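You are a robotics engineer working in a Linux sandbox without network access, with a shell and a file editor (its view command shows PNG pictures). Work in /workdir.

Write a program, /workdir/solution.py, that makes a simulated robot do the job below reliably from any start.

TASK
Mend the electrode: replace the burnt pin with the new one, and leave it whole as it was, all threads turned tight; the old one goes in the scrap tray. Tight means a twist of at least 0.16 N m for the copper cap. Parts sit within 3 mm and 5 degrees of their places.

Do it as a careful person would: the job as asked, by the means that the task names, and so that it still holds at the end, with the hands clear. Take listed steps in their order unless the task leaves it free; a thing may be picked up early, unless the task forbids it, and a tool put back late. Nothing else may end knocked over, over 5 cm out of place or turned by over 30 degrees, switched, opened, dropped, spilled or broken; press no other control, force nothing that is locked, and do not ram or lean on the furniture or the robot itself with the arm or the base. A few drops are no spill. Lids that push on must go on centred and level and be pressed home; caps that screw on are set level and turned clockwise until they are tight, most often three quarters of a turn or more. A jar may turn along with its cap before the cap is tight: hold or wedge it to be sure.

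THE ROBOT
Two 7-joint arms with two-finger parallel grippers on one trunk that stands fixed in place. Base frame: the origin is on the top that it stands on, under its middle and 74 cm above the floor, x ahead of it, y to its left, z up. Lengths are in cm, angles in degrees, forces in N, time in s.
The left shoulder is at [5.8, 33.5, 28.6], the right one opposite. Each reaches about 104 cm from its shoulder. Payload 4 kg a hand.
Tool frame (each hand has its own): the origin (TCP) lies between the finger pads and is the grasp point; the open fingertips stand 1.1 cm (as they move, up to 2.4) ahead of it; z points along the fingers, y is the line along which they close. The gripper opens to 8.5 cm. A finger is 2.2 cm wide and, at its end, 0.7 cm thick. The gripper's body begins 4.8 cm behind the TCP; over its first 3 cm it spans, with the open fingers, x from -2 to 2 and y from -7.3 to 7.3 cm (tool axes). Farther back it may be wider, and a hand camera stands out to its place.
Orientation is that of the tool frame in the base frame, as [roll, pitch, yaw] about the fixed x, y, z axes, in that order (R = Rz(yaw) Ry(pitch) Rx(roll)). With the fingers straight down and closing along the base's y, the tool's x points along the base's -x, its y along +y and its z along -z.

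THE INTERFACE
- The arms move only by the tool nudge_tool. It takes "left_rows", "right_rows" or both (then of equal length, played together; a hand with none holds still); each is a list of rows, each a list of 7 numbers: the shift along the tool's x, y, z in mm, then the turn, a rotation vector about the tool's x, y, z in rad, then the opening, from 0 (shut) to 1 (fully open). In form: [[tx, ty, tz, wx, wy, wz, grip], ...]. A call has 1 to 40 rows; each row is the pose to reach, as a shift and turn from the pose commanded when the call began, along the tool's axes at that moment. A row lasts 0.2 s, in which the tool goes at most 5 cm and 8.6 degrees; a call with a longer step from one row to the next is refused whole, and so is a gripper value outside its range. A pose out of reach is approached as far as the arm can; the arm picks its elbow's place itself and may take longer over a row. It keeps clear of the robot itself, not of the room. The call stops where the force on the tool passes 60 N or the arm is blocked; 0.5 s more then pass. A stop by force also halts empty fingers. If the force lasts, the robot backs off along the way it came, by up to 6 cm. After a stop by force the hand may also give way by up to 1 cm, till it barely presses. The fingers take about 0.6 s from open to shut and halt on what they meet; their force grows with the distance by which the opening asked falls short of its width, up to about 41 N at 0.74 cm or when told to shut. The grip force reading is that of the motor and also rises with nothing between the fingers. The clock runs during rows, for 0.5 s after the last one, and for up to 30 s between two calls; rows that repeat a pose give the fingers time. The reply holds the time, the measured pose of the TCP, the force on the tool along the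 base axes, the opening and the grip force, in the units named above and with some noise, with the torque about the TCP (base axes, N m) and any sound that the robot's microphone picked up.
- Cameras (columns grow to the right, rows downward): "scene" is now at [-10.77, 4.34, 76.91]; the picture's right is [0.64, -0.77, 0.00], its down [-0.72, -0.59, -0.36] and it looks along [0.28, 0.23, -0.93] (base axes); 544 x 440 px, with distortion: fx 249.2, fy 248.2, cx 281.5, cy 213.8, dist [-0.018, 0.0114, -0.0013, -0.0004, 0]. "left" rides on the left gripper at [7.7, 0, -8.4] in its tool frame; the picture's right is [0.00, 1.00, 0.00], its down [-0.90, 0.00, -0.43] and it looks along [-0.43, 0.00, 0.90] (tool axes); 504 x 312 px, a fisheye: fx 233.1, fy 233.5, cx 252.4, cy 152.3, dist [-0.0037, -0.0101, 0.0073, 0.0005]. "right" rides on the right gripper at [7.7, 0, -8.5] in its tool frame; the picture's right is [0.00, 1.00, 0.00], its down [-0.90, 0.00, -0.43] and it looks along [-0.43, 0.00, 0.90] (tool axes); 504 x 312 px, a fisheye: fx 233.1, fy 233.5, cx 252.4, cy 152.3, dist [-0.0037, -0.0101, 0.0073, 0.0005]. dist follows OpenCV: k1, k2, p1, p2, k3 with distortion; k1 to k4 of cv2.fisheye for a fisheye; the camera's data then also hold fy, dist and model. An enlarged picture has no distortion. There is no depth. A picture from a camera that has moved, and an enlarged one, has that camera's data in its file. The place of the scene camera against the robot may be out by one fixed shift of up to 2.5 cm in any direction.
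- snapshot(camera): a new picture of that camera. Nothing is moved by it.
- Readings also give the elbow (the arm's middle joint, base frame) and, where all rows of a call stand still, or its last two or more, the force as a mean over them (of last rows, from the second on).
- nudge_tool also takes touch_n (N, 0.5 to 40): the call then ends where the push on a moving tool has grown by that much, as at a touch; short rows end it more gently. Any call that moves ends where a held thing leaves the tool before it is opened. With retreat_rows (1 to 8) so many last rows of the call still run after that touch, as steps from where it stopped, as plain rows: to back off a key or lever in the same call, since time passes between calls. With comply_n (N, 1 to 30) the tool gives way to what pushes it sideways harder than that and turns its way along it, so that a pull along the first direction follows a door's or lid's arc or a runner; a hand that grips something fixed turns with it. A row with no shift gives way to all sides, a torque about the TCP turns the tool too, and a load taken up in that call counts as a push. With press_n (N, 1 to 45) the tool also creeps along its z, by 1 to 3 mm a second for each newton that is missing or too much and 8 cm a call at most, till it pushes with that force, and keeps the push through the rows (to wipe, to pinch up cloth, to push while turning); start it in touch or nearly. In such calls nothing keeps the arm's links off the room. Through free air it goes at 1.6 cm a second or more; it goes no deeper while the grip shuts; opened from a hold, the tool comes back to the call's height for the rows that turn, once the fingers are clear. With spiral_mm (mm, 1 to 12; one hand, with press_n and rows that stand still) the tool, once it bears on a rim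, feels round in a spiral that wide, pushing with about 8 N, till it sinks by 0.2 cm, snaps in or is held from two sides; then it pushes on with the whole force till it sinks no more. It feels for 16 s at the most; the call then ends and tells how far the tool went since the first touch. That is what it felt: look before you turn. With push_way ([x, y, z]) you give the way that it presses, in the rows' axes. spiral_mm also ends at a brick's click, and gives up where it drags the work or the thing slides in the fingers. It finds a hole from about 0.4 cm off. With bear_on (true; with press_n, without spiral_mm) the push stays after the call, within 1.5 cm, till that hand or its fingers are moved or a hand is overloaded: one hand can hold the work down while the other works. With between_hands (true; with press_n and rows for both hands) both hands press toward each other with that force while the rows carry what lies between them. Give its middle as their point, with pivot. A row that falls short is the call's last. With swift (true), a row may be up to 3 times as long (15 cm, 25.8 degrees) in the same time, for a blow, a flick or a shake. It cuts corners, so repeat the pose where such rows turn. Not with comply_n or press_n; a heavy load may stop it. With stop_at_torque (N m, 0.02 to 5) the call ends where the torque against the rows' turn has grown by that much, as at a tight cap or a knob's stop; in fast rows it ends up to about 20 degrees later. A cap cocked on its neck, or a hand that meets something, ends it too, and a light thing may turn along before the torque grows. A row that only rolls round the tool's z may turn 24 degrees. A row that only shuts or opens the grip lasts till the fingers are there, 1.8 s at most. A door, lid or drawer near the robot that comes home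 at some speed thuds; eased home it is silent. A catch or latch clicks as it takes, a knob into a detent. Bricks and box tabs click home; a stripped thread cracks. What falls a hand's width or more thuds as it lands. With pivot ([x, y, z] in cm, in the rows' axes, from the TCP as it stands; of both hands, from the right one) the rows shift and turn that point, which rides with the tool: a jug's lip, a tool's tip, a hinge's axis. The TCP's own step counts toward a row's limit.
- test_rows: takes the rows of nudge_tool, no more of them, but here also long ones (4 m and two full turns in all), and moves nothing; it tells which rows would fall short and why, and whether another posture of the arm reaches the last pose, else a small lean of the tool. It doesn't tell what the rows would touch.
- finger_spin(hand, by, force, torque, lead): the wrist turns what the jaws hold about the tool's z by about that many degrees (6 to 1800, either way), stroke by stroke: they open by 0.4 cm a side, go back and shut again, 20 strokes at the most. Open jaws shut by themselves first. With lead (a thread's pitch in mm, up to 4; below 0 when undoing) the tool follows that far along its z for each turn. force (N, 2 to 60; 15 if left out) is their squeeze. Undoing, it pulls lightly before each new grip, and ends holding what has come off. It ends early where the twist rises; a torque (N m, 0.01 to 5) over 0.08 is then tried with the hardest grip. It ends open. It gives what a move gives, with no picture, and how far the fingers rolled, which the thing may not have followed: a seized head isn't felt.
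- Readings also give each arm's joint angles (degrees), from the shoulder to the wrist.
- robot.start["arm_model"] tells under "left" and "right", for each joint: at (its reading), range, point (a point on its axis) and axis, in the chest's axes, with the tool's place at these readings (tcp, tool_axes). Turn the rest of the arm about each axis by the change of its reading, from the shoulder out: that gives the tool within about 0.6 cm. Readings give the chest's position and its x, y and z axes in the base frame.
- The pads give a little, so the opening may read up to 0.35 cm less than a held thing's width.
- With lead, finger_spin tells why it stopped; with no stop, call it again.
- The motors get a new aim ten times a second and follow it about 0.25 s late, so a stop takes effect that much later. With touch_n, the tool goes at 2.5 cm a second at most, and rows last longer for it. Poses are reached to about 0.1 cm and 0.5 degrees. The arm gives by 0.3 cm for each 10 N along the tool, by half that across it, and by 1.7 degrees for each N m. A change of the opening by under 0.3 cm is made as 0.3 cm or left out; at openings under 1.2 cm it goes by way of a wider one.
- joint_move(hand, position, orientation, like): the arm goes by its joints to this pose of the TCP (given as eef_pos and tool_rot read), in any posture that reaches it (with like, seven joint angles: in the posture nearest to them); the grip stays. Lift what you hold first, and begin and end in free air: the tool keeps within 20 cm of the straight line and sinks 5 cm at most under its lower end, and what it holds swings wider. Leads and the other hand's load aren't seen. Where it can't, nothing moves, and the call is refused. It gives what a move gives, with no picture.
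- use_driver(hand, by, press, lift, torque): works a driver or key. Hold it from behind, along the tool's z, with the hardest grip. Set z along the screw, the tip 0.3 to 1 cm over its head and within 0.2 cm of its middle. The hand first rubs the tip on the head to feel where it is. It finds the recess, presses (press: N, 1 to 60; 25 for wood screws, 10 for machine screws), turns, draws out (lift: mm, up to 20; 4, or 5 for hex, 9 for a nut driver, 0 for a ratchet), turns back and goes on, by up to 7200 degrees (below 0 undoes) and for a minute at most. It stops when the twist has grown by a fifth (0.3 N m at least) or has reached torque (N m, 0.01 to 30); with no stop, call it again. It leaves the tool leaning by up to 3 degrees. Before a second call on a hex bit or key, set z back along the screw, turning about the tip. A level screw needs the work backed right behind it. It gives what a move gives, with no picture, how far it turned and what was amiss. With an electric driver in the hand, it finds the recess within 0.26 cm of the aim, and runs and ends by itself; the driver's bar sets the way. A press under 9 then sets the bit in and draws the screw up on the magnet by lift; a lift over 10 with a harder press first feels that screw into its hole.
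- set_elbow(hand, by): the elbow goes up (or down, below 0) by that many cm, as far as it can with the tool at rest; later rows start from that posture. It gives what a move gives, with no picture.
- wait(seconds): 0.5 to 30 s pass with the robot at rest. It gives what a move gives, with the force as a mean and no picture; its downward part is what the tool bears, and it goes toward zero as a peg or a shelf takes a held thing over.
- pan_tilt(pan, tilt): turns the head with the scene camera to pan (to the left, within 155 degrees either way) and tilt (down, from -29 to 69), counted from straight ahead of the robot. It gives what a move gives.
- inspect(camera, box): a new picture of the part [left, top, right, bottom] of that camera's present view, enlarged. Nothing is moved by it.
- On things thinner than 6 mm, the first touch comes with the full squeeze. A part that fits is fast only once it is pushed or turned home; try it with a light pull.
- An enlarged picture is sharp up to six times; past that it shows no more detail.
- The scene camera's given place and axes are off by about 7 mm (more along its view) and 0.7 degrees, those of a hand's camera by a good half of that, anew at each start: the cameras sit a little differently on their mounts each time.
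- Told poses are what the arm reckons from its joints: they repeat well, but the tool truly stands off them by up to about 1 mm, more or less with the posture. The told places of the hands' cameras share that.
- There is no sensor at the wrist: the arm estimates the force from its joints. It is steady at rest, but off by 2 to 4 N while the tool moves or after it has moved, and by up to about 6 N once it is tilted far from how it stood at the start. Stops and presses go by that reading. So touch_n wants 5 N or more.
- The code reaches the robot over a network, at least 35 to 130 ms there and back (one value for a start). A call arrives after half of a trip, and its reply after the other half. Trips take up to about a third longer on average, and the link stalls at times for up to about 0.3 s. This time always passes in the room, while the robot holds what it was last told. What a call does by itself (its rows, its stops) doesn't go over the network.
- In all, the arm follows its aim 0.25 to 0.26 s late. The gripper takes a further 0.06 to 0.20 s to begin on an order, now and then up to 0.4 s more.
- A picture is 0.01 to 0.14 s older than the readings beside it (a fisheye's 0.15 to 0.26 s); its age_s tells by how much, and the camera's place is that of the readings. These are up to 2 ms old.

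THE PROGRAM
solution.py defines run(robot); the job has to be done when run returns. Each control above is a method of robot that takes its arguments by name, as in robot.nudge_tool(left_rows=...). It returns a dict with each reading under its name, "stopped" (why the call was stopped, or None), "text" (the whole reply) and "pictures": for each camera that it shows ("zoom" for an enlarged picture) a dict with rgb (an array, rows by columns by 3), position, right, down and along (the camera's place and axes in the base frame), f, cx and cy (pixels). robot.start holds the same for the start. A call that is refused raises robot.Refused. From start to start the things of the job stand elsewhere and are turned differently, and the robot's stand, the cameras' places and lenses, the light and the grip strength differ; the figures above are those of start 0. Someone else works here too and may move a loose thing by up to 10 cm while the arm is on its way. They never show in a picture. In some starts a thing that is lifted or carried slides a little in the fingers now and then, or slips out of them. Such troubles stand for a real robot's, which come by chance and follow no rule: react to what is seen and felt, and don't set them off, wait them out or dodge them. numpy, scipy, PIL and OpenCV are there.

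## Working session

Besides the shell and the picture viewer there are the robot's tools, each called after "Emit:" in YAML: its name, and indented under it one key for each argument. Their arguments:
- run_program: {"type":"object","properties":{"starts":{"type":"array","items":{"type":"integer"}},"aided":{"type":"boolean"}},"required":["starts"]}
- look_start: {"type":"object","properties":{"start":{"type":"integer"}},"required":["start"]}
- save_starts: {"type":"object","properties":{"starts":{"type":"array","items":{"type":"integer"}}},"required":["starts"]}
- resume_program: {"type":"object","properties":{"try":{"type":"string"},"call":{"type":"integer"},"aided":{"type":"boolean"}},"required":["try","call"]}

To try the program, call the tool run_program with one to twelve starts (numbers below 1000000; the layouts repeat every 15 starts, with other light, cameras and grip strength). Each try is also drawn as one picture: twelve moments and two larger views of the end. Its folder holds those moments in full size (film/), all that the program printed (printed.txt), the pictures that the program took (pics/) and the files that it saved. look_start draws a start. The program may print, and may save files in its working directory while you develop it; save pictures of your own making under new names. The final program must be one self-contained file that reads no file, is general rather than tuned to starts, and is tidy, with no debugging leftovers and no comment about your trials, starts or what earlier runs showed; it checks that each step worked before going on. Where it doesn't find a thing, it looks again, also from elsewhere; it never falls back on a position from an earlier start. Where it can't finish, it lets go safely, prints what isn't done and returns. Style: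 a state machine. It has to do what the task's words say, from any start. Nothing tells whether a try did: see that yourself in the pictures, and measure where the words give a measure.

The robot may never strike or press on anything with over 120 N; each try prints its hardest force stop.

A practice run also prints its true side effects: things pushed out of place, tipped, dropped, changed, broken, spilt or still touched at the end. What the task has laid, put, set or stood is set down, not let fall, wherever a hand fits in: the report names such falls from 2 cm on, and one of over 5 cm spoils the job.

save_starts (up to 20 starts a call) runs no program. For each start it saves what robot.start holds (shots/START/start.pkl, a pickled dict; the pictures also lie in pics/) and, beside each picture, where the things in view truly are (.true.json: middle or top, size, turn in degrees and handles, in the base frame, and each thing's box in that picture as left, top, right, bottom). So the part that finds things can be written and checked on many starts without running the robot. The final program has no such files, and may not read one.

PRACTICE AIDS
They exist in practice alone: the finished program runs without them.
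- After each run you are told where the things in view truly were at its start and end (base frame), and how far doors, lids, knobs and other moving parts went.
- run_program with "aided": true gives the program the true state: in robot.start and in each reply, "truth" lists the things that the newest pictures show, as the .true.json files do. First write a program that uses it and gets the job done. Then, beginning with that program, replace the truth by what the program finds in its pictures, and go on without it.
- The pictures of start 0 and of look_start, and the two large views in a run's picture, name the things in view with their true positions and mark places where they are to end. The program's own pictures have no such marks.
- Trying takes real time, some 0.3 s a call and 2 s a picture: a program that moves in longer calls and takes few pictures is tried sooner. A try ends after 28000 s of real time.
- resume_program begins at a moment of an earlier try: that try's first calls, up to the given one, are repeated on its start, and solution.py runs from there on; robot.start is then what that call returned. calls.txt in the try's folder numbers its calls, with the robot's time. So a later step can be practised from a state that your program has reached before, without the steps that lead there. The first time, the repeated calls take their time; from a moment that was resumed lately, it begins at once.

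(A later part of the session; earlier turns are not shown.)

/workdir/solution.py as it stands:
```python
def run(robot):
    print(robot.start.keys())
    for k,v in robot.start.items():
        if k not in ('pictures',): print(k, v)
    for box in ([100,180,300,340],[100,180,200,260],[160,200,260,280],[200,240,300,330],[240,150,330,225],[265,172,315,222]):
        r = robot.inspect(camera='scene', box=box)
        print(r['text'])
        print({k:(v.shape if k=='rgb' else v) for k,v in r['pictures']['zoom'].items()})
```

View /tmp/m0.png

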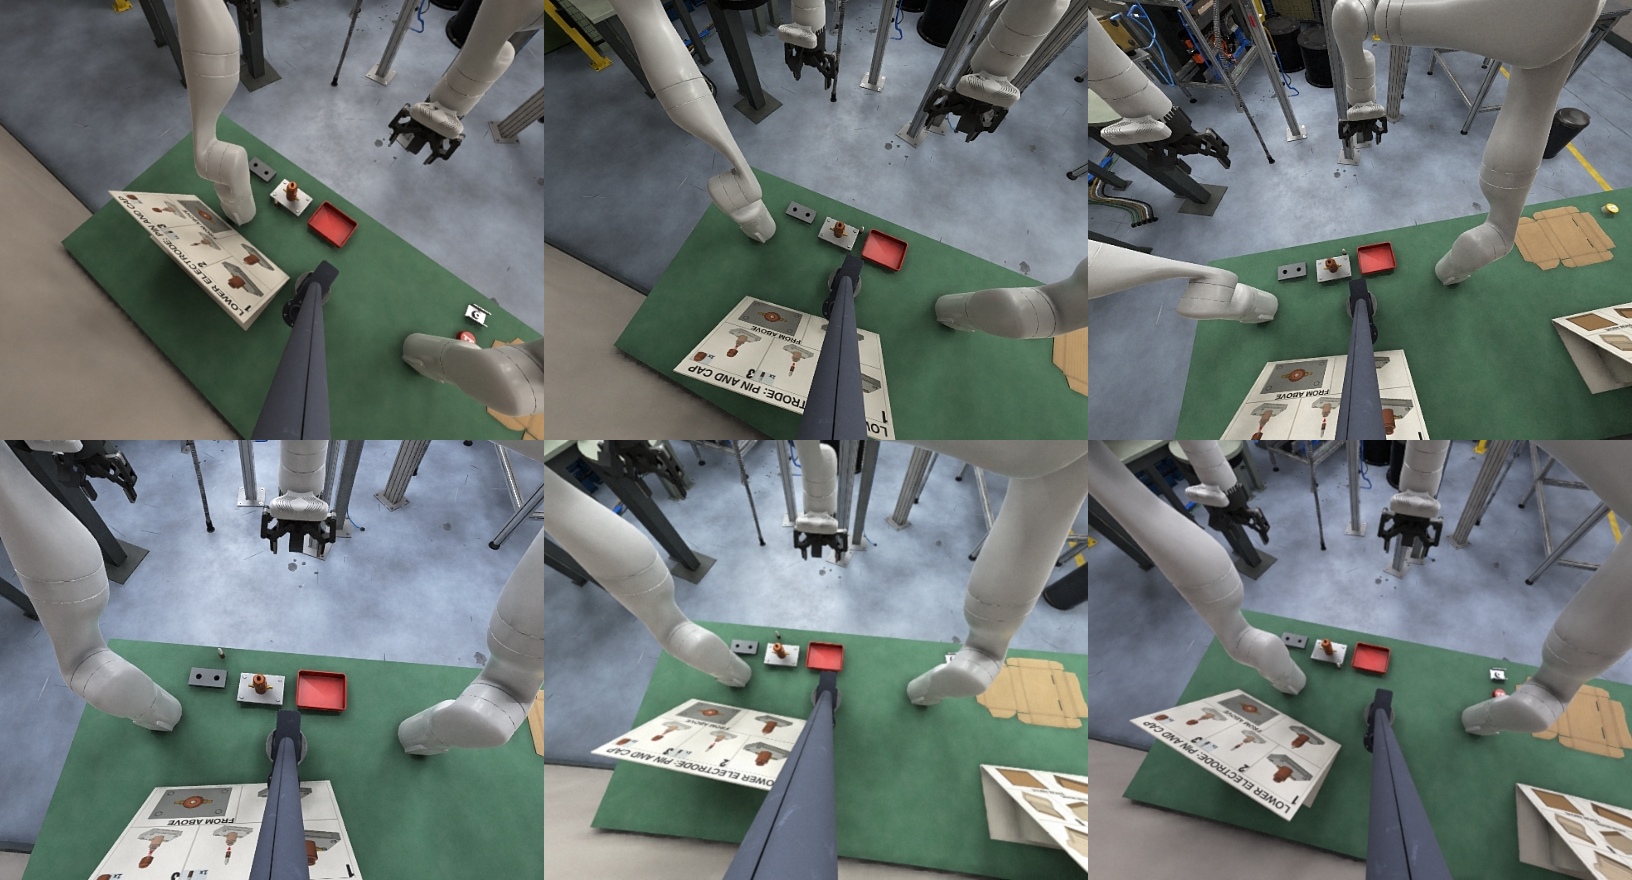

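View /tmp/m1.png

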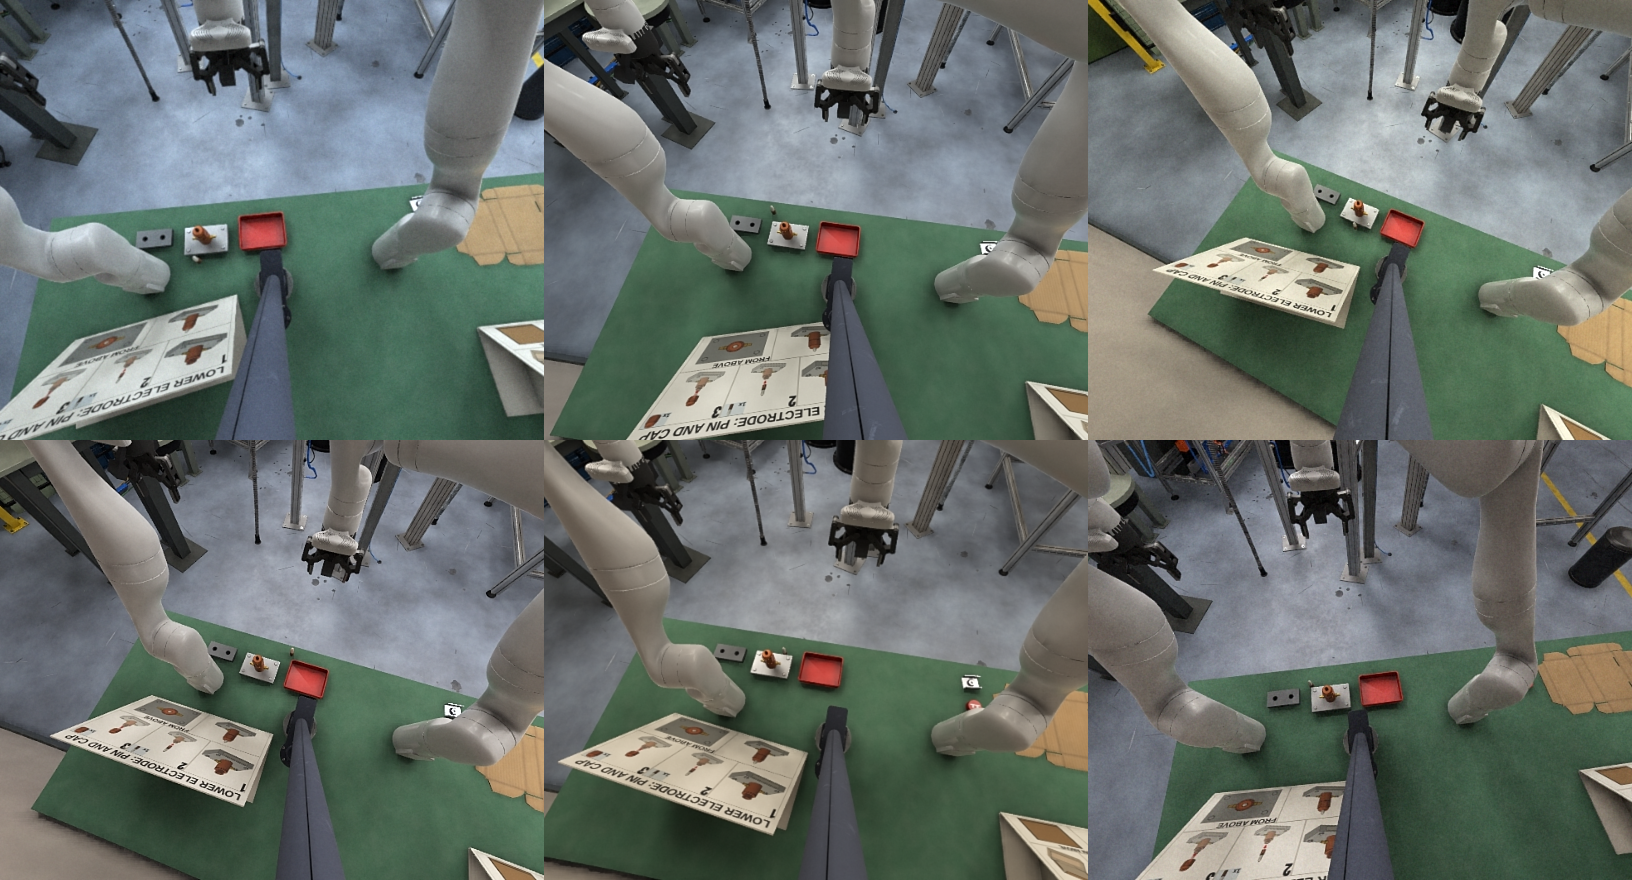

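View /tmp/m2.png

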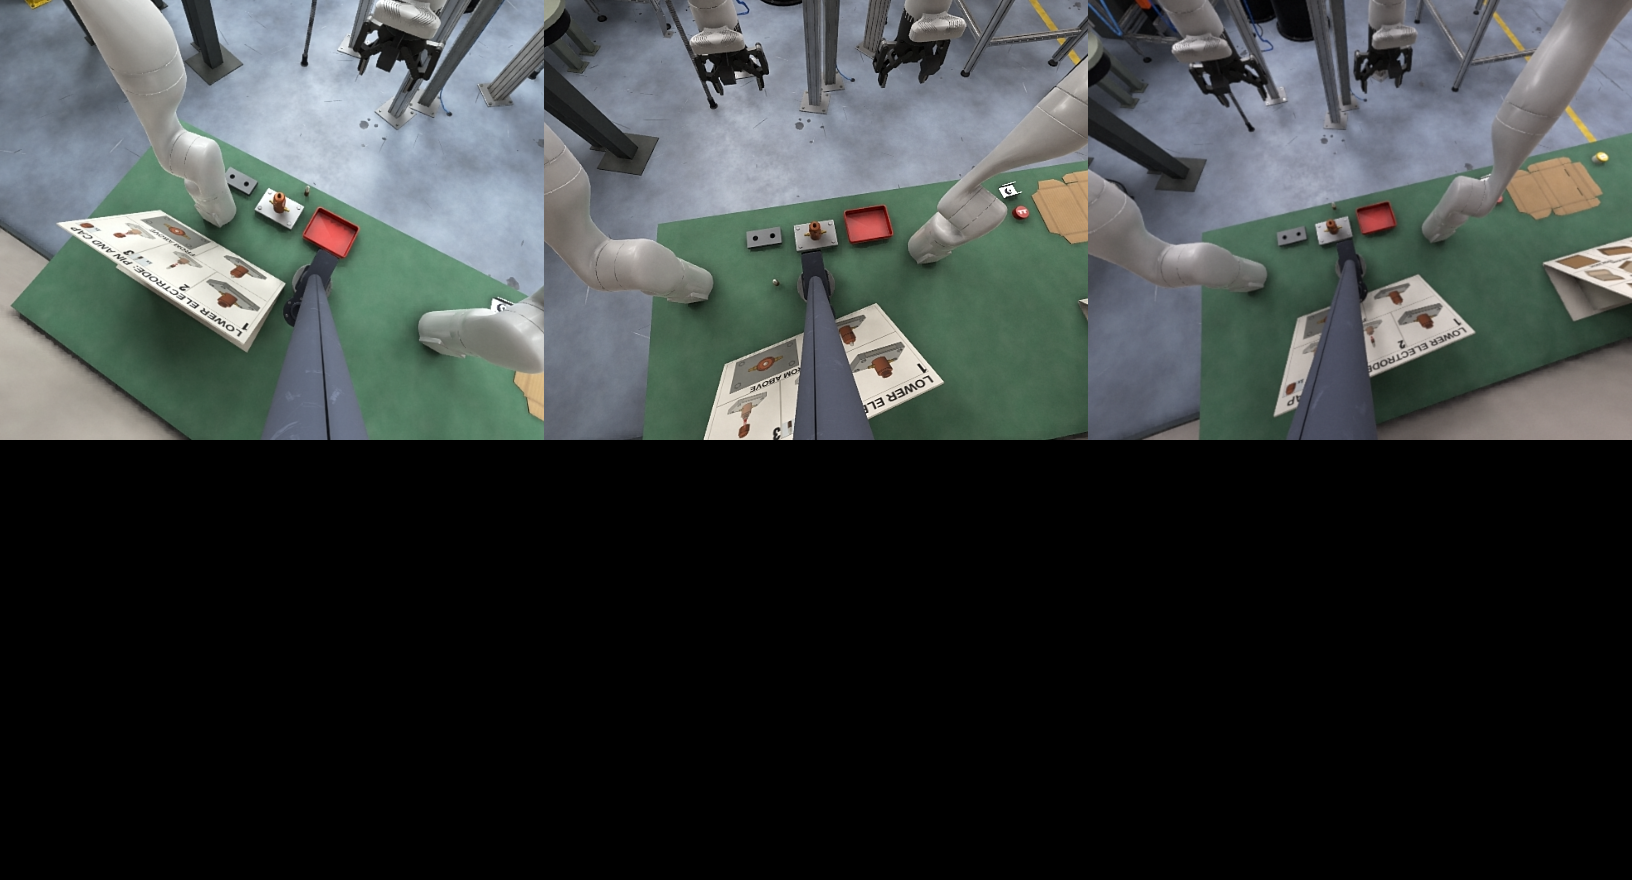

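View /workdir/runs/003_start0/film.png

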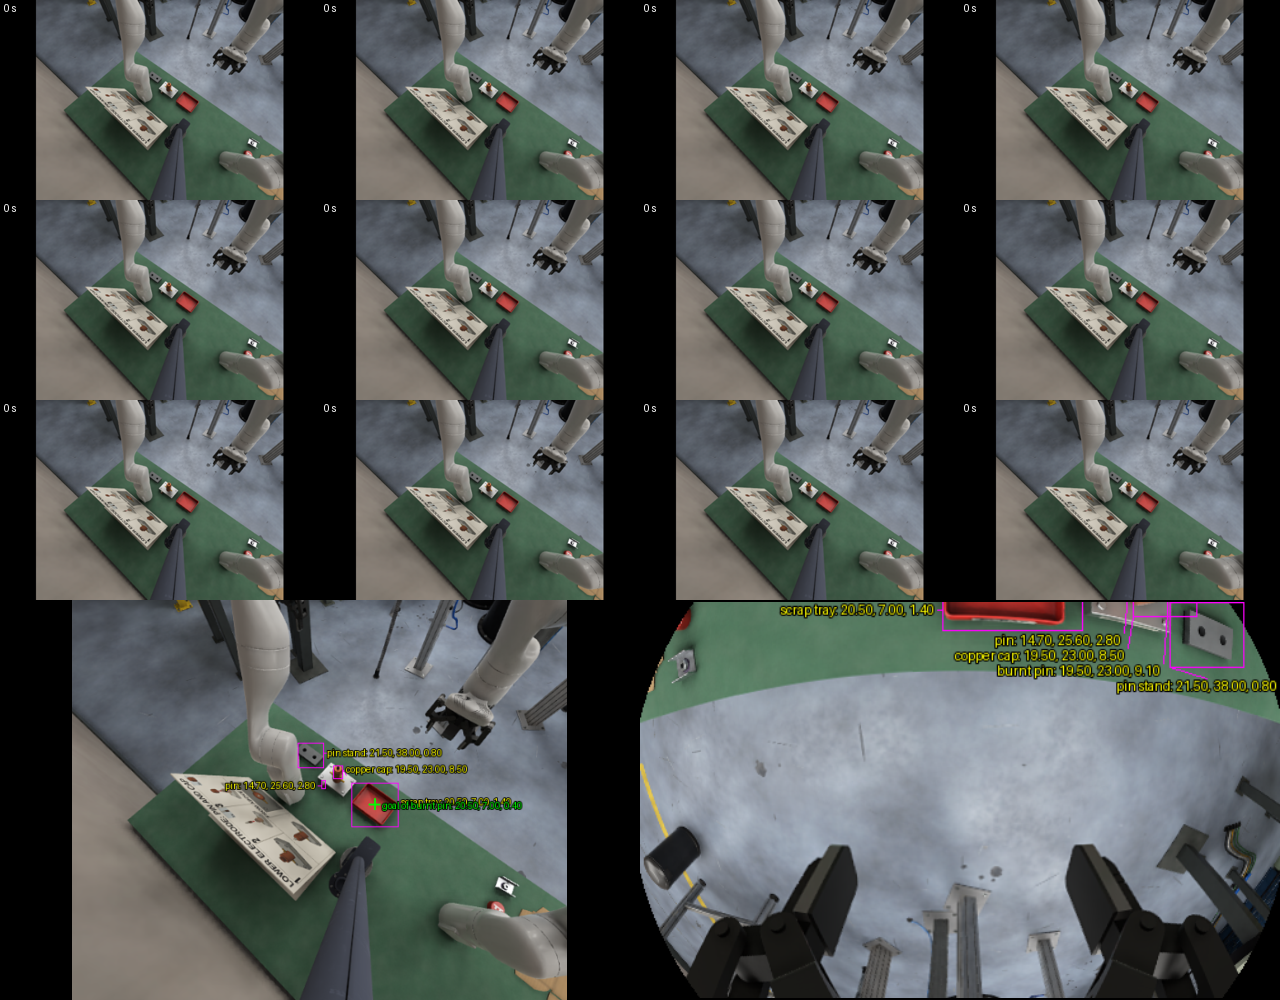

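View /workdir/runs/003_start0/film/00_0s.png

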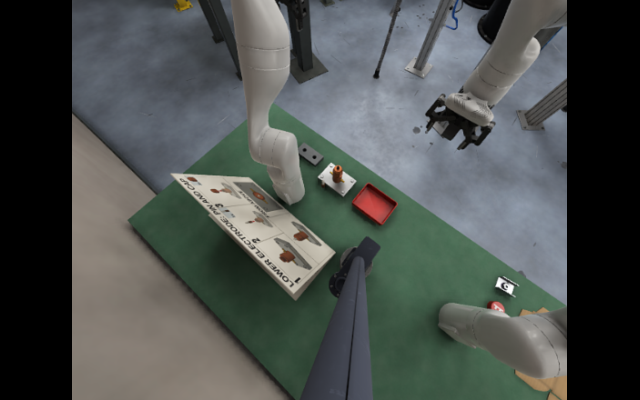

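Emit:
save_starts:
  starts: [15,16,17,18,19,20,21,22,23,24,25,26,27,28,29,30,31,43,58,73]

```text
shots/15: start.pkl, pics/000_scene.true.json, pics/000_right.true.json, pics/000_left.true.json
shots/16: start.pkl, pics/000_scene.true.json, pics/000_right.true.json, pics/000_left.true.json
shots/17: start.pkl, pics/000_scene.true.json, pics/000_right.true.json, pics/000_left.true.json
shots/18: start.pkl, pics/000_scene.true.json, pics/000_right.true.json, pics/000_left.true.json
shots/19: start.pkl, pics/000_scene.true.json, pics/000_right.true.json, pics/000_left.true.json
shots/20: start.pkl, pics/000_scene.true.json, pics/000_right.true.json, pics/000_left.true.json
shots/21: start.pkl, pics/000_scene.true.json, pics/000_right.true.json, pics/000_left.true.json
shots/22: start.pkl, pics/000_scene.true.json, pics/000_right.true.json, pics/000_left.true.json
shots/23: start.pkl, pics/000_scene.true.json, pics/000_right.true.json, pics/000_left.true.json
shots/24: start.pkl, pics/000_scene.true.json, pics/000_right.true.json, pics/000_left.true.json
shots/25: start.pkl, pics/000_scene.true.json, pics/000_right.true.json, pics/000_left.true.json
shots/26: start.pkl, pics/000_scene.true.json, pics/000_right.true.json, pics/000_left.true.json
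shots/27: start.pkl, pics/000_scene.true.json, pics/000_right.true.json, pics/000_left.true.json
shots/28: start.pkl, pics/000_scene.true.json, pics/000_right.true.json, pics/000_left.true.json
shots/29: start.pkl, pics/000_scene.true.json, pics/000_right.true.json, pics/000_left.true.json
shots/30: start.pkl, pics/000_scene.true.json, pics/000_right.true.json, pics/000_left.true.json
shots/31: start.pkl, pics/000_scene.true.json, pics/000_right.true.json, pics/000_left.true.json
shots/43: start.pkl, pics/000_scene.true.json, pics/000_right.true.json, pics/000_left.true.json
shots/58: start.pkl, pics/000_scene.true.json, pics/000_right.true.json, pics/000_left.true.json
shots/73: start.pkl, pics/000_scene.true.json, pics/000_right.true.json, pics/000_left.true.json
```

```bash
cd /workdir; mkdir -p dev; cat > dev/lib0.py <<'EOF'
import numpy as np
from scipy.spatial.transform import Rotation as Rot

def rot_of(rpy): return Rot.from_euler('xyz', rpy, degrees=True).as_matrix()
def down(az, lean=0.0):
    a=np.radians(az)
    x=np.array([np.cos(a),np.sin(a),0]); z=np.array([0,0,-1.0]); y=np.cross(z,x)
    R=np.column_stack([x,y,z])
    return R@Rot.from_euler('y',lean,degrees=True).as_matrix()

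class Arm:
    def __init__(s, robot, hand, last=None):
        s.robot=robot; s.hand=hand; s.r=robot.start; s.grip=min(1.0,s.r[hand+'_grip_width']/8.5)
    def pose(s): return np.array(s.r[s.hand+'_eef_pos']), rot_of(s.r[s.hand+'_tool_rot'])
    def show(s,tag=''):
        h=s.hand; r=s.r
        print(tag,'t',r['clock'],'p',r[h+'_eef_pos'],'rot',r[h+'_tool_rot'],'F',r[h+'_force'],'T',r[h+'_torque'],'w',r[h+'_grip_width'],'gf',r[h+'_gripper_force'],'q',r[h+'_joint angles'],'stop',r['stopped'])
        extra=[l for l in r['text'].split('\n') if not l.startswith(('left_','right_','clock','chest','head'))]
        if extra: print('   >>',' | '.join(extra))
    def rows(s,p,R=None,step=4.0,turn=8.0,grip=None,rv=None):
        p0,R0=s.pose()
        if R is None: R=R0
        if grip is not None: s.grip=grip
        d=R0.T@(np.array(p,float)-p0)
        w=Rot.from_matrix(R0.T@R).as_rotvec() if rv is None else rv
        n=int(max(1,np.ceil(np.linalg.norm(d)/step),np.ceil(np.degrees(np.linalg.norm(w))/turn)))
        return [[*(d*10*k/n).tolist(),*(w*k/n).tolist(),s.grip] for k in range(1,n+1)]
    def go(s,p,R=None,step=4.0,turn=8.0,grip=None,hold=0,**kw):
        rows=s.rows(p,R,step,turn,grip)
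        rows+= [rows[-1]]*hold
        s.r=s.robot.nudge_tool(**{s.hand+'_rows':rows},**kw); s.show('go')
        return s.r
    def setgrip(s,g,n=1):
        s.grip=g
        s.r=s.robot.nudge_tool(**{s.hand+'_rows':[[0,0,0,0,0,0,g]]*n}); s.show('grip')
    def call(s,name,**kw):
        s.r=getattr(s.robot,name)(**kw); s.show(name); return s.r
EOF
cat dev/lib0.py > solution.py; cat >> solution.py <<'EOF'

def run(robot):
    A=Arm(robot,'right')
    A.go([37,2,30],down(90))
    A.go([42,0,30],down(0,-35))
    robot.snapshot(camera='right')
    A.go([42,0,30],down(0,-65))
    robot.snapshot(camera='right')
    A.go([30,10,28],down(0))
    robot.snapshot(camera='right')
    A.go([19.5,23,22],down(0))
    robot.snapshot(camera='right')
    robot.snapshot(camera='scene')
    A.go([19.5,23,15],down(0))
    robot.snapshot(camera='right')
    r=robot.inspect(camera='right',box=[190,100,314,220])
    print(r['text'], r['pictures']['zoom'].keys())
    A.go([19.5,23,15],down(90))
    robot.snapshot(camera='right')
    r=robot.inspect(camera='right',box=[190,100,314,220])
    A.go([19.5,23,15],down(-90+5))
    robot.snapshot(camera='right')
EOF
```

```text
(no output)
```

Emit:
run_program:
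  starts: [0]
  aided: true

```text
start 0: the program ran to its end; ended at 19 s after 18 calls; force stops 0; side effects: none; picture: runs/005_start0/film.png
truly, at the start (base frame, cm): pin middle [14.7, 25.6, 2.8], turned -63.0 degrees; copper cap middle [19.5, 23.0, 8.5], turned 90.0 degrees; burnt pin middle [19.5, 23.0, 9.1], turned 90.0 degrees; scrap top [20.5, 7.0, 0.4], turned 90.0 degrees; scrap tray middle [20.5, 7.0, 1.4], turned 90.0 degrees; pin stand middle [21.5, 38.0, 0.8], turned 90.0 degrees
truly, at the end (base frame, cm): pin middle [14.7, 25.6, 2.8], turned -63.0 degrees; copper cap middle [19.5, 23.0, 8.5], turned 90.0 degrees; burnt pin middle [19.5, 23.0, 9.1], turned 90.0 degrees; scrap top [20.5, 7.0, 0.4], turned 90.0 degrees; pin stand middle [21.5, 38.0, 0.8], turned 90.0 degrees; scrap tray middle [20.5, 7.0, 1.4], turned 90.0 degrees; electrode leaflet middle [-10.2, 28.2, 13.3], turned 89.0 degrees
go t 3.0 p [37.04, 1.99, 30.02] rot [-179.9, -0.1, 90.0] F [0.8, 0.5, -1.1] T [0.05, 0.24, 0.08] w 8.51 gf 0.0 q [59.0, 22.5, 16.4, 80.1, -6.5, 78.4, 47.5] stop None
   >> right joints allow a turn about the tool's z of: [270.0, -140.0]
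go t 5.9 p [41.92, -0.01, 30.09] rot [179.8, 34.9, -0.1] F [-1.7, -1.1, -1.5] T [0.46, -0.05, -0.05] w 8.51 gf 0.0 q [31.4, 48.7, -0.2, 43.0, -19.5, 117.7, -36.3] stop None
   >> right joints allow a turn about the tool's z of: [140.0, -230.0]
go t 7.0 p [41.93, 0.01, 30.04] rot [180.0, 36.2, 0.1] F [0.6, -1.4, -1.2] T [0.51, 0.22, -0.13] w 8.51 gf 0.0 q [26.1, 50.7, -16.0, 41.4, -11.0, 117.5, -42.1] stop None
   >> right hand out of reach, approached as far as the arm can: row 1 (row 1: joint 6 at its end (1 is at the shoulder); short by 0.0 cm and 6.0 degrees) | right joints allow a turn about the tool's z of: [130.0, -230.0]
go t 8.6 p [30.07, 10.08, 27.92] rot [-179.9, 0.1, -0.2] F [-0.6, 0.6, -2.4] T [0.11, -0.02, 0.01] w 8.51 gf 0.1 q [52.9, 27.2, -12.4, 76.8, 5.6, 76.6, -65.5] stop None
   >> right joints allow a turn about the tool's z of: [120.0, -280.0]
go t 10.2 p [19.51, 22.94, 21.96] rot [179.6, -0.3, -0.2] F [0.6, 0.9, -0.4] T [0.14, 0.11, -0.01] w 8.51 gf 0.0 q [70.8, 41.1, -11.7, 63.6, 8.2, 76.4, -81.9] stop None
   >> right joints allow a turn about the tool's z of: [120.0, -280.0]
go t 11.3 p [19.43, 22.99, 15.11] rot [-179.6, 0.1, 0.4] F [1.3, 1.4, 0.0] T [-0.06, 0.37, -0.09] w 8.51 gf 0.1 q [70.4, 44.0, -11.4, 71.2, 8.5, 65.2, -81.8] stop None
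   >> right joints allow a turn about the tool's z of: [130.0, -290.0]
3.85 times; it has an f, cx and cy of its own dict_keys(['position', 'right', 'down', 'along', 'f', 'cx', 'cy', 'age_s', 'rgb'])
go t 14.3 p [19.54, 23.02, 14.86] rot [-179.9, 0.0, 89.8] F [1.3, 0.3, -0.6] T [0.04, 0.28, -0.08] w 8.51 gf 0.0 q [60.1, 48.3, -33.3, 70.1, 26.0, 68.9, -3.9] stop None
   >> right joints allow a turn about the tool's z of: [210.0, -200.0]
go t 19.4 p [19.42, 22.99, 15.03] rot [179.8, 0.0, -85.0] F [0.5, 1.3, -0.8] T [0.04, 0.14, 0.12] w 8.51 gf 0.0 q [81.1, 43.6, 9.4, 71.2, -7.3, 65.9, -156.3] stop None
   >> right joints allow a turn about the tool's z of: [40.0, -360.0]
```

```bash
cd /workdir; cat > dev/mont.py <<'EOF'
import sys,glob
from PIL import Image, ImageDraw
def mont(fs,out='/tmp/m.png',cols=3,scale=1.0):
    ims=[Image.open(f).convert('RGB') for f in fs]
    if scale!=1: ims=[i.resize((int(i.width*scale),int(i.height*scale)),Image.LANCZOS) for i in ims]
    w=max(i.width for i in ims); h=max(i.height for i in ims)
    rows=(len(ims)+cols-1)//cols
    W=Image.new('RGB',(w*min(cols,len(ims)),h*rows))
    d=ImageDraw.Draw(W)
    for k,(i,f) in enumerate(zip(ims,fs)):
        W.paste(i,((k%cols)*w,(k//cols)*h)); d.text(((k%cols)*w+3,(k//cols)*h+3),'/'.join(f.split('/')[-3:]).replace('/pics',''),fill=(255,255,0))
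    W.save(out)
if __name__=='__main__':
    a=sys.argv[1:]; cols=3; scale=1.0; out='/tmp/m.png'
    while a and a[0].startswith('-'):
        if a[0]=='-c': cols=int(a[1])
        if a[0]=='-s': scale=float(a[1])
        if a[0]=='-o': out=a[1]
        a=a[2:]
    mont(a,out,cols,scale)
EOF
ls runs/005_start0/pics/*.png; python3 dev/mont.py $(ls runs/005_start0/pics/*.png | grep -v 000_ | head -9)
python3 - <<'EOF'
import json,pickle
for s in list(range(15,32))+[43,58,73]:
    d=json.load(open(f'/workdir/shots/{s}/pics/000_scene.true.json'))
    p=pickle.load(open(f'/workdir/shots/{s}/start.pkl','rb'))
    print(s,s%15,[(t['name'],t.get('centre')) for t in d['things'] if t['name'] in('pin','copper cap','electrode leaflet')],p['left_eef_pos'],p['right_eef_pos'],p['head pan, tilt'],p['pictures']['scene']['f'],p['pictures']['right']['f'])
EOF
```

```text
runs/005_start0/pics/000_left.png
runs/005_start0/pics/000_right.png
runs/005_start0/pics/000_scene.png
runs/005_start0/pics/004_right.png
runs/005_start0/pics/006_right.png
runs/005_start0/pics/008_right.png
runs/005_start0/pics/010_right.png
runs/005_start0/pics/011_scene.png
runs/005_start0/pics/013_right.png
runs/005_start0/pics/014_zoom.png
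runs/005_start0/pics/016_right.png
runs/005_start0/pics/017_zoom.png
runs/005_start0/pics/020_right.png
15 0 [('pin', [14.7, 25.6, 2.8]), ('copper cap', [19.5, 23.0, 8.5])] [45.89, 58.48, 32.12] [37.51, 2.9, 34.39] [10.9, 67.6] 252.3 233.1
16 1 [('pin', [18.5, 1.3, 2.8]), ('copper cap', [14.5, 8.0, 8.5])] [36.64, 27.81, 35.16] [45.08, -9.07, 31.37] [-8.2, 65.2] 253.9 233.1
17 2 [('pin', [19.6, 3.3, 2.8]), ('copper cap', [14.5, 8.0, 8.5])] [38.01, 25.87, 38.98] [45.2, -8.08, 37.8] [-4.7, 67.2] 292.2 233.1
18 3 [('pin', [23.6, 20.3, 2.8]), ('copper cap', [14.5, 8.0, 8.5])] [41.78, 50.64, 34.01] [45.85, -3.29, 36.64] [22.5, 68.8] 290.7 233.1
19 4 [('pin', [22.0, 20.7, 2.8]), ('copper cap', [14.5, 18.0, 8.5])] [43.37, 48.96, 36.89] [37.59, 0.5, 27.41] [36.2, 68.8] 244.4 233.1
20 5 [('pin', [14.4, 17.8, 2.8]), ('copper cap', [19.5, 23.0, 8.5])] [37.12, 54.54, 35.73] [37.55, 1.83, 27.41] [27.0, 66.6] 238.3 233.1
21 6 [('pin', [8.8, 20.4, 2.8]), ('copper cap', [14.5, 18.0, 8.5])] [38.82, 51.64, 30.8] [37.58, 0.09, 27.43] [-5.2, 68.8] 265.4 233.1
22 7 [('pin', [22.3, 24.8, 2.8]), ('copper cap', [14.5, 18.0, 8.5])] [44.46, 53.58, 30.44] [37.65, 0.34, 34.67] [18.0, 66.6] 229.3 233.1
23 8 [('pin', [9.3, 17.4, 2.8]), ('copper cap', [14.5, 18.0, 8.5])] [37.44, 50.22, 33.3] [37.26, 5.19, 36.3] [1.6, 61.6] 224.4 233.1
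24 9 [('pin', [23.1, 9.2, 2.8]), ('copper cap', [14.5, 18.0, 8.5])] [40.46, 48.27, 40.2] [46.0, 0.29, 36.25] [9.9, 59.8] 214.9 233.1
25 10 [('pin', [24.2, 19.8, 2.8]), ('copper cap', [19.5, 23.0, 8.5])] [44.08, 55.88, 34.79] [36.95, 7.24, 37.53] [34.4, 64.9] 242.8 233.1
26 11 [('pin', [19.5, 14.0, 2.8]), ('copper cap', [14.5, 8.0, 8.5])] [45.81, 42.81, 33.03] [37.54, -2.34, 35.25] [15.9, 65.5] 230.9 233.1
27 12 [('pin', [23.1, 13.6, 2.8]), ('copper cap', [14.5, 18.0, 8.5])] [36.56, 50.89, 37.3] [37.65, 0.15, 29.77] [2.9, 62.0] 237.7 233.1
28 13 [('pin', [2.7, 10.7, 2.8]), ('copper cap', [14.5, -2.0, 8.5])] [45.38, 7.31, 34.4] [35.56, -29.16, 38.84] [-25.0, 68.8] 292.4 233.1
29 14 [('pin', [23.7, 1.1, 2.8]), ('copper cap', [14.5, 3.0, 8.5])] [44.09, 13.0, 32.04] [43.19, -15.83, 36.17] [-4.3, 65.0] 238.2 233.1
30 0 [('pin', [14.7, 25.6, 2.8]), ('copper cap', [19.5, 23.0, 8.5])] [34.96, 52.05, 34.5] [37.61, 0.59, 27.4] [22.2, 66.6] 223.1 233.1
31 1 [('pin', [18.5, 1.3, 2.8]), ('copper cap', [14.5, 8.0, 8.5])] [31.0, 21.3, 39.99] [45.34, -7.93, 35.19] [-28.5, 68.3] 251.5 233.1
43 13 [('pin', [2.7, 10.7, 2.8]), ('copper cap', [14.5, -2.0, 8.5])] [53.95, 6.96, 34.72] [30.33, -22.31, 40.41] [-36.0, 68.8] 224.4 233.1
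58 13 [('pin', [2.7, 10.7, 2.8]), ('copper cap', [14.5, -2.0, 8.5])] [53.86, 7.19, 30.29] [40.1, -22.53, 30.26] [9.9, 68.8] 214.1 233.1
73 13 [('pin', [2.7, 10.7, 2.8]), ('copper cap', [14.5, -2.0, 8.5])] [45.81, 4.73, 36.95] [37.74, -26.25, 34.2] [-18.0, 68.8] 254.5 233.1
```

View /tmp/m.png

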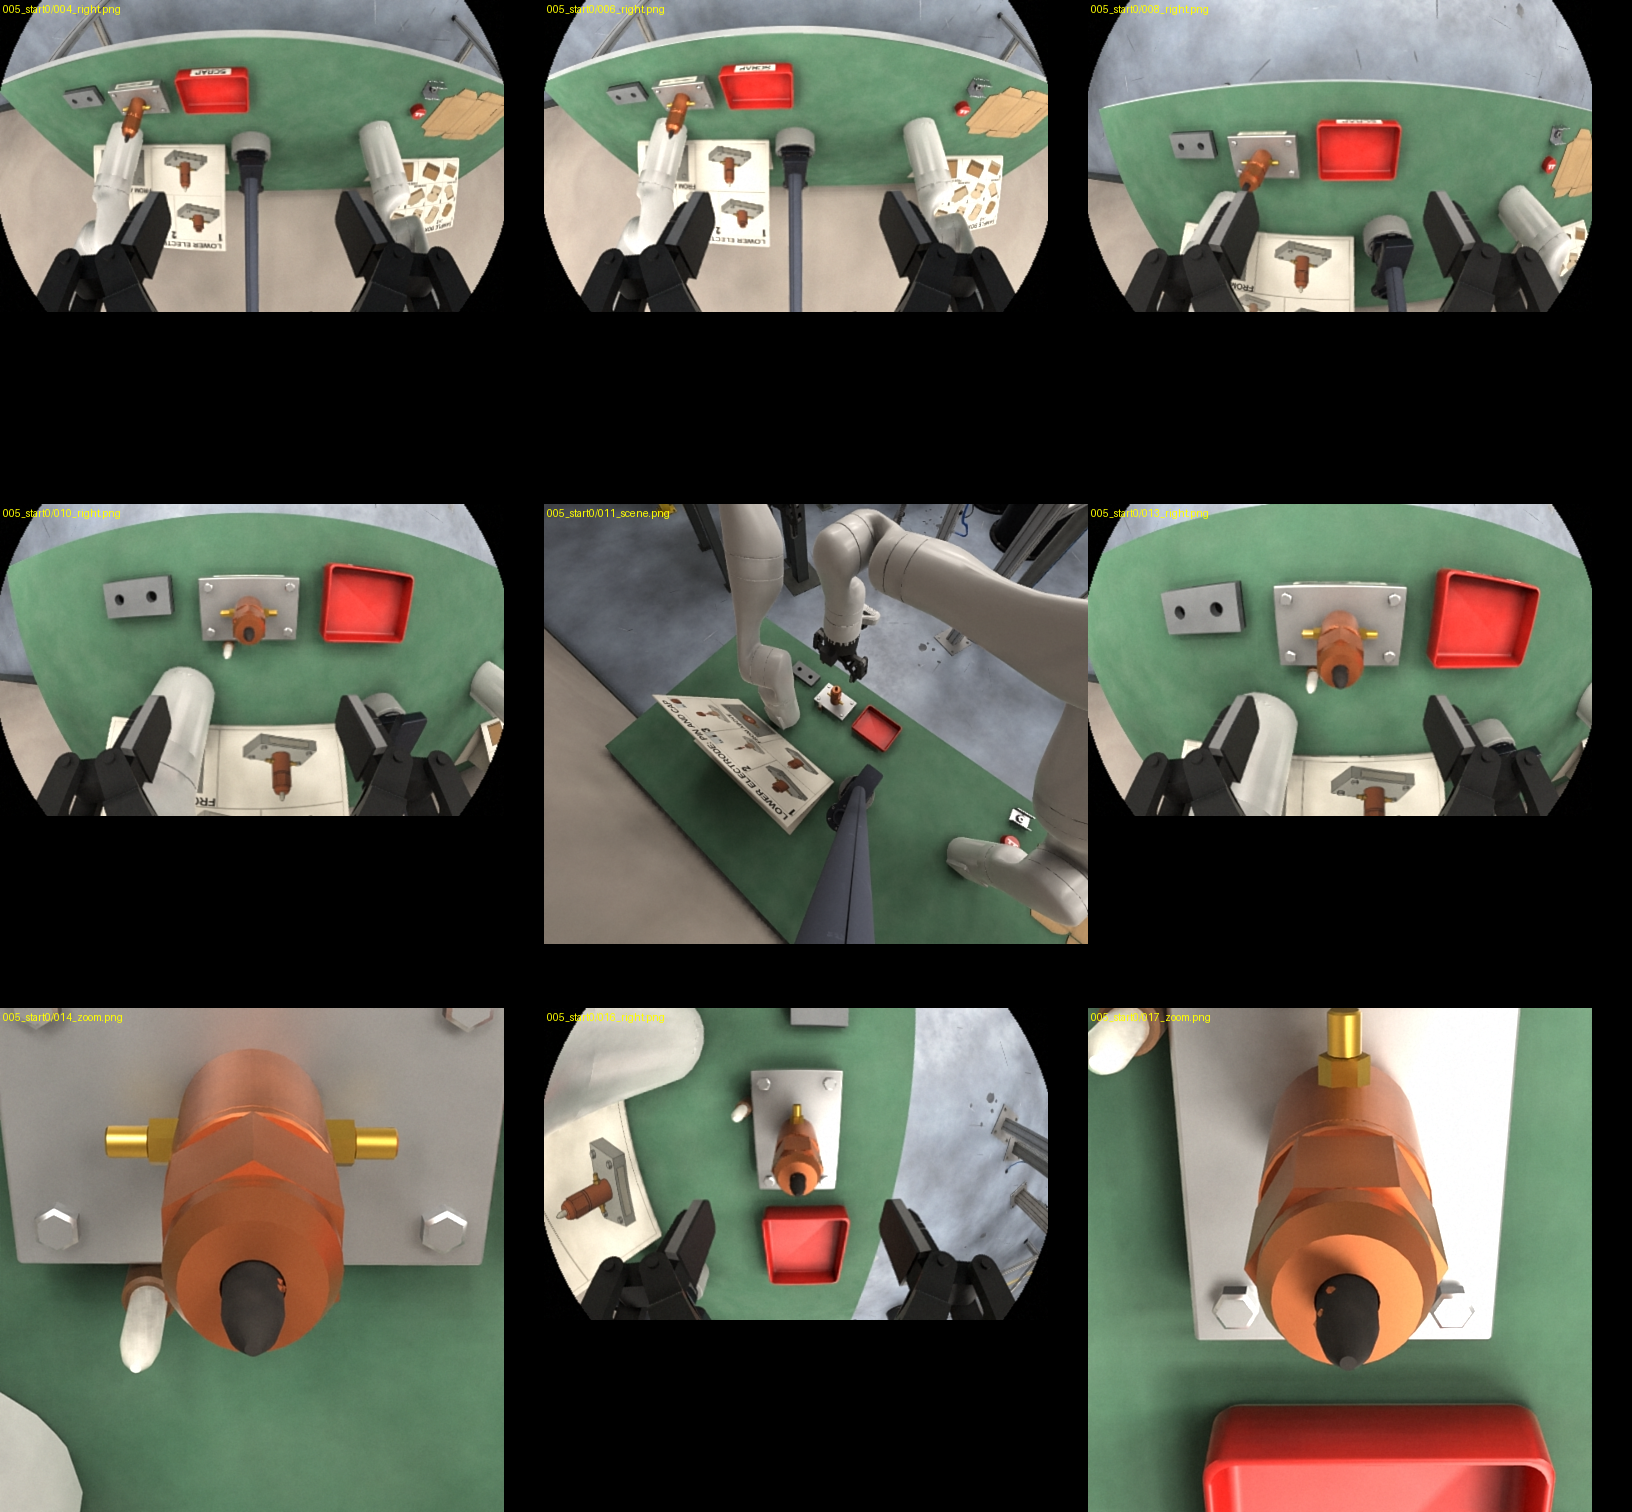

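```bash
cd /workdir; cat runs/005_start0/pics/014_zoom.json; echo; cat runs/005_start0/pics/013_right.json; echo; cat dev/lib0.py > solution.py; cat >> solution.py <<'EOF'

def tr(r,names=('pin','copper cap','burnt pin')):
    for t in r.get('truth',[]):
        if t['name'] in names: print('      ',{k:v for k,v in t.items() if k!='box'})
def run(robot):
    A=Arm(robot,'right')
    A.go([37,2,30],down(90))
    A.go([30,10,28],down(0))
    A.go([27,23,14],down(0,-35),hold=2)
    r=robot.snapshot(camera='right'); print(r['truth'])
    robot.inspect(camera='right',box=[180,110,324,220])
    A.go([19.5,23,16],down(0),hold=2,grip=0.6)
    A.go([19.5,23,9.7],down(0),hold=2,step=2)
    A.go([19.5,23,9.7],down(0),hold=2,step=2)
    tr(robot.snapshot(camera='right'))
    A.setgrip(0.0)
    tr(robot.snapshot(camera='right'))
    for i in range(6):
        r=A.call('finger_spin',hand='right',by=-240,force=30,lead=-1.5)
        tr(robot.snapshot(camera='right'))
EOF
```

```text
{"position": [27.16, 22.9, 23.52], "right": [0.0071, -1.0, -0.0056], "down": [-0.9017, -0.0088, 0.4321], "along": [-0.4321, 0.002, -0.9018], "f": 897.1, "cx": 253.3, "cy": 219.3, "age_s": 0.24}
{"position": [27.16, 22.92, 23.54], "right": [0.0071, -1.0, -0.0059], "down": [-0.9018, -0.0089, 0.432], "along": [-0.4321, 0.0023, -0.9018], "f": 233.1, "cx": 252.4, "cy": 152.3, "fy": 233.5, "dist": [-0.0037, -0.0101, 0.0073, 0.0005], "model": "fisheye", "age_s": 0.224}
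```

Emit:
run_program:
  starts: [0]
  aided: true

```text
start 0: the program ran to its end; ended at 188 s after 23 calls; force stops 0; side effects: le cap is still touched; picture: runs/006_start0/film.png
truly, at the start (base frame, cm): pin middle [14.7, 25.6, 2.8], turned -63.0 degrees; copper cap middle [19.5, 23.0, 8.5], turned 90.0 degrees; burnt pin middle [19.5, 23.0, 9.1], turned 90.0 degrees; scrap top [20.5, 7.0, 0.4], turned 90.0 degrees; scrap tray middle [20.5, 7.0, 1.4], turned 90.0 degrees; pin stand middle [21.5, 38.0, 0.8], turned 90.0 degrees
truly, at the end (base frame, cm): pin middle [14.7, 25.6, 2.8], turned -63.0 degrees; copper cap middle [19.5, 23.1, 9.4], turned -4.0 degrees; burnt pin middle [19.5, 23.0, 9.1], turned 90.0 degrees; scrap top [20.5, 7.0, 0.4], turned 90.0 degrees; pin stand middle [21.5, 38.0, 0.8], turned 90.0 degrees; scrap tray middle [20.5, 7.0, 1.4], turned 90.0 degrees; electrode leaflet middle [-10.2, 28.2, 13.3], turned 89.0 degrees
d: -240.0 | strokes: 3
       {'name': 'pin', 'centre': [14.7, 25.6, 2.8], 'size': [1.4, 1.4, 5.6], 'yaw': -63.0, 'tilt': 0, 'foot_top_z': [0.0, 5.6]}
       {'name': 'copper cap', 'centre': [19.5, 23.0, 8.8], 'size': [3.0, 3.5, 3.5], 'yaw': 90.0, 'tilt': 0, 'foot_top_z': [7.0, 10.5]}
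       {'name': 'burnt pin', 'centre': [19.5, 23.0, 9.1], 'size': [1.4, 1.4, 5.6], 'yaw': 90.0, 'tilt': 0, 'foot_top_z': [6.3, 11.9]}
finger_spin t 119.9 p [19.57, 23.0, 10.13] rot [-179.7, -0.4, -120.1] F [0.2, 0.5, -1.4] T [0.05, 0.21, -0.11] w 4.56 gf 0.1 q [55.4, 55.4, -44.7, 72.5, 38.9, 67.8, 137.8] stop None
   >> fingers rolled: -240.0 | strokes: 3
       {'name': 'pin', 'centre': [14.7, 25.6, 2.8], 'size': [1.4, 1.4, 5.6], 'yaw': -63.0, 'tilt': 0, 'foot_top_z': [0.0, 5.6]}
       {'name': 'copper cap', 'centre': [19.5, 23.0, 8.9], 'size': [3.0, 3.5, 3.5], 'yaw': -30.0, 'tilt': 0, 'foot_top_z': [7.1, 10.6]}
       {'name': 'burnt pin', 'centre': [19.5, 23.0, 9.1], 'size': [1.4, 1.4, 5.6], 'yaw': 90.0, 'tilt': 0, 'foot_top_z': [6.3, 11.9]}
finger_spin t 169.6 p [19.56, 22.96, 10.22] rot [179.9, 0.8, 57.0] F [0.1, -0.7, -1.5] T [0.27, 0.16, -0.06] w 4.56 gf 0.1 q [73.5, 47.6, -5.0, 73.0, 4.0, 60.4, -22.0] stop it turns too hard, or the strokes slip, at about 1.13 N m
   >> fingers rolled: -218.0 | strokes: 5 | stopped: it turns too hard, or the strokes slip, at about 1.13 N m
       {'name': 'pin', 'centre': [14.7, 25.6, 2.8], 'size': [1.4, 1.4, 5.6], 'yaw': -63.0, 'tilt': 0, 'foot_top_z': [0.0, 5.6]}
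       {'name': 'copper cap', 'centre': [19.5, 23.0, 8.9], 'size': [3.0, 3.5, 3.5], 'yaw': -178.0, 'tilt': 0, 'foot_top_z': [7.2, 10.7]}
       {'name': 'burnt pin', 'centre': [19.5, 23.0, 9.1], 'size': [1.4, 1.4, 5.6], 'yaw': 90.0, 'tilt': 0, 'foot_top_z': [6.3, 11.9]}
finger_spin t 187.9 p [19.61, 22.99, 10.74] rot [179.7, -0.3, -93.2] F [0.1, 1.0, -2.8] T [-0.01, 0.11, 0.05] w 3.01 gf 40.9 q [52.0, 58.2, -53.8, 72.1, 46.0, 71.9, 160.9] stop it has come off its thread and is still held
   >> fingers rolled: -211.0 | strokes: 3 | stopped: it has come off its thread and is still held
       {'name': 'pin', 'centre': [14.7, 25.6, 2.8], 'size': [1.4, 1.4, 5.6], 'yaw': -63.0, 'tilt': 0, 'foot_top_z': [0.0, 5.6]}
       {'name': 'copper cap', 'centre': [19.5, 23.1, 9.4], 'size': [3.0, 3.5, 3.5], 'yaw': -4.0, 'tilt': 1, 'foot_top_z': [7.6, 11.2]}
       {'name': 'burnt pin', 'centre': [19.5, 23.0, 9.1], 'size': [1.4, 1.4, 5.6], 'yaw': 90.0, 'tilt': 1, 'foot_top_z': [6.3, 11.9]}
```

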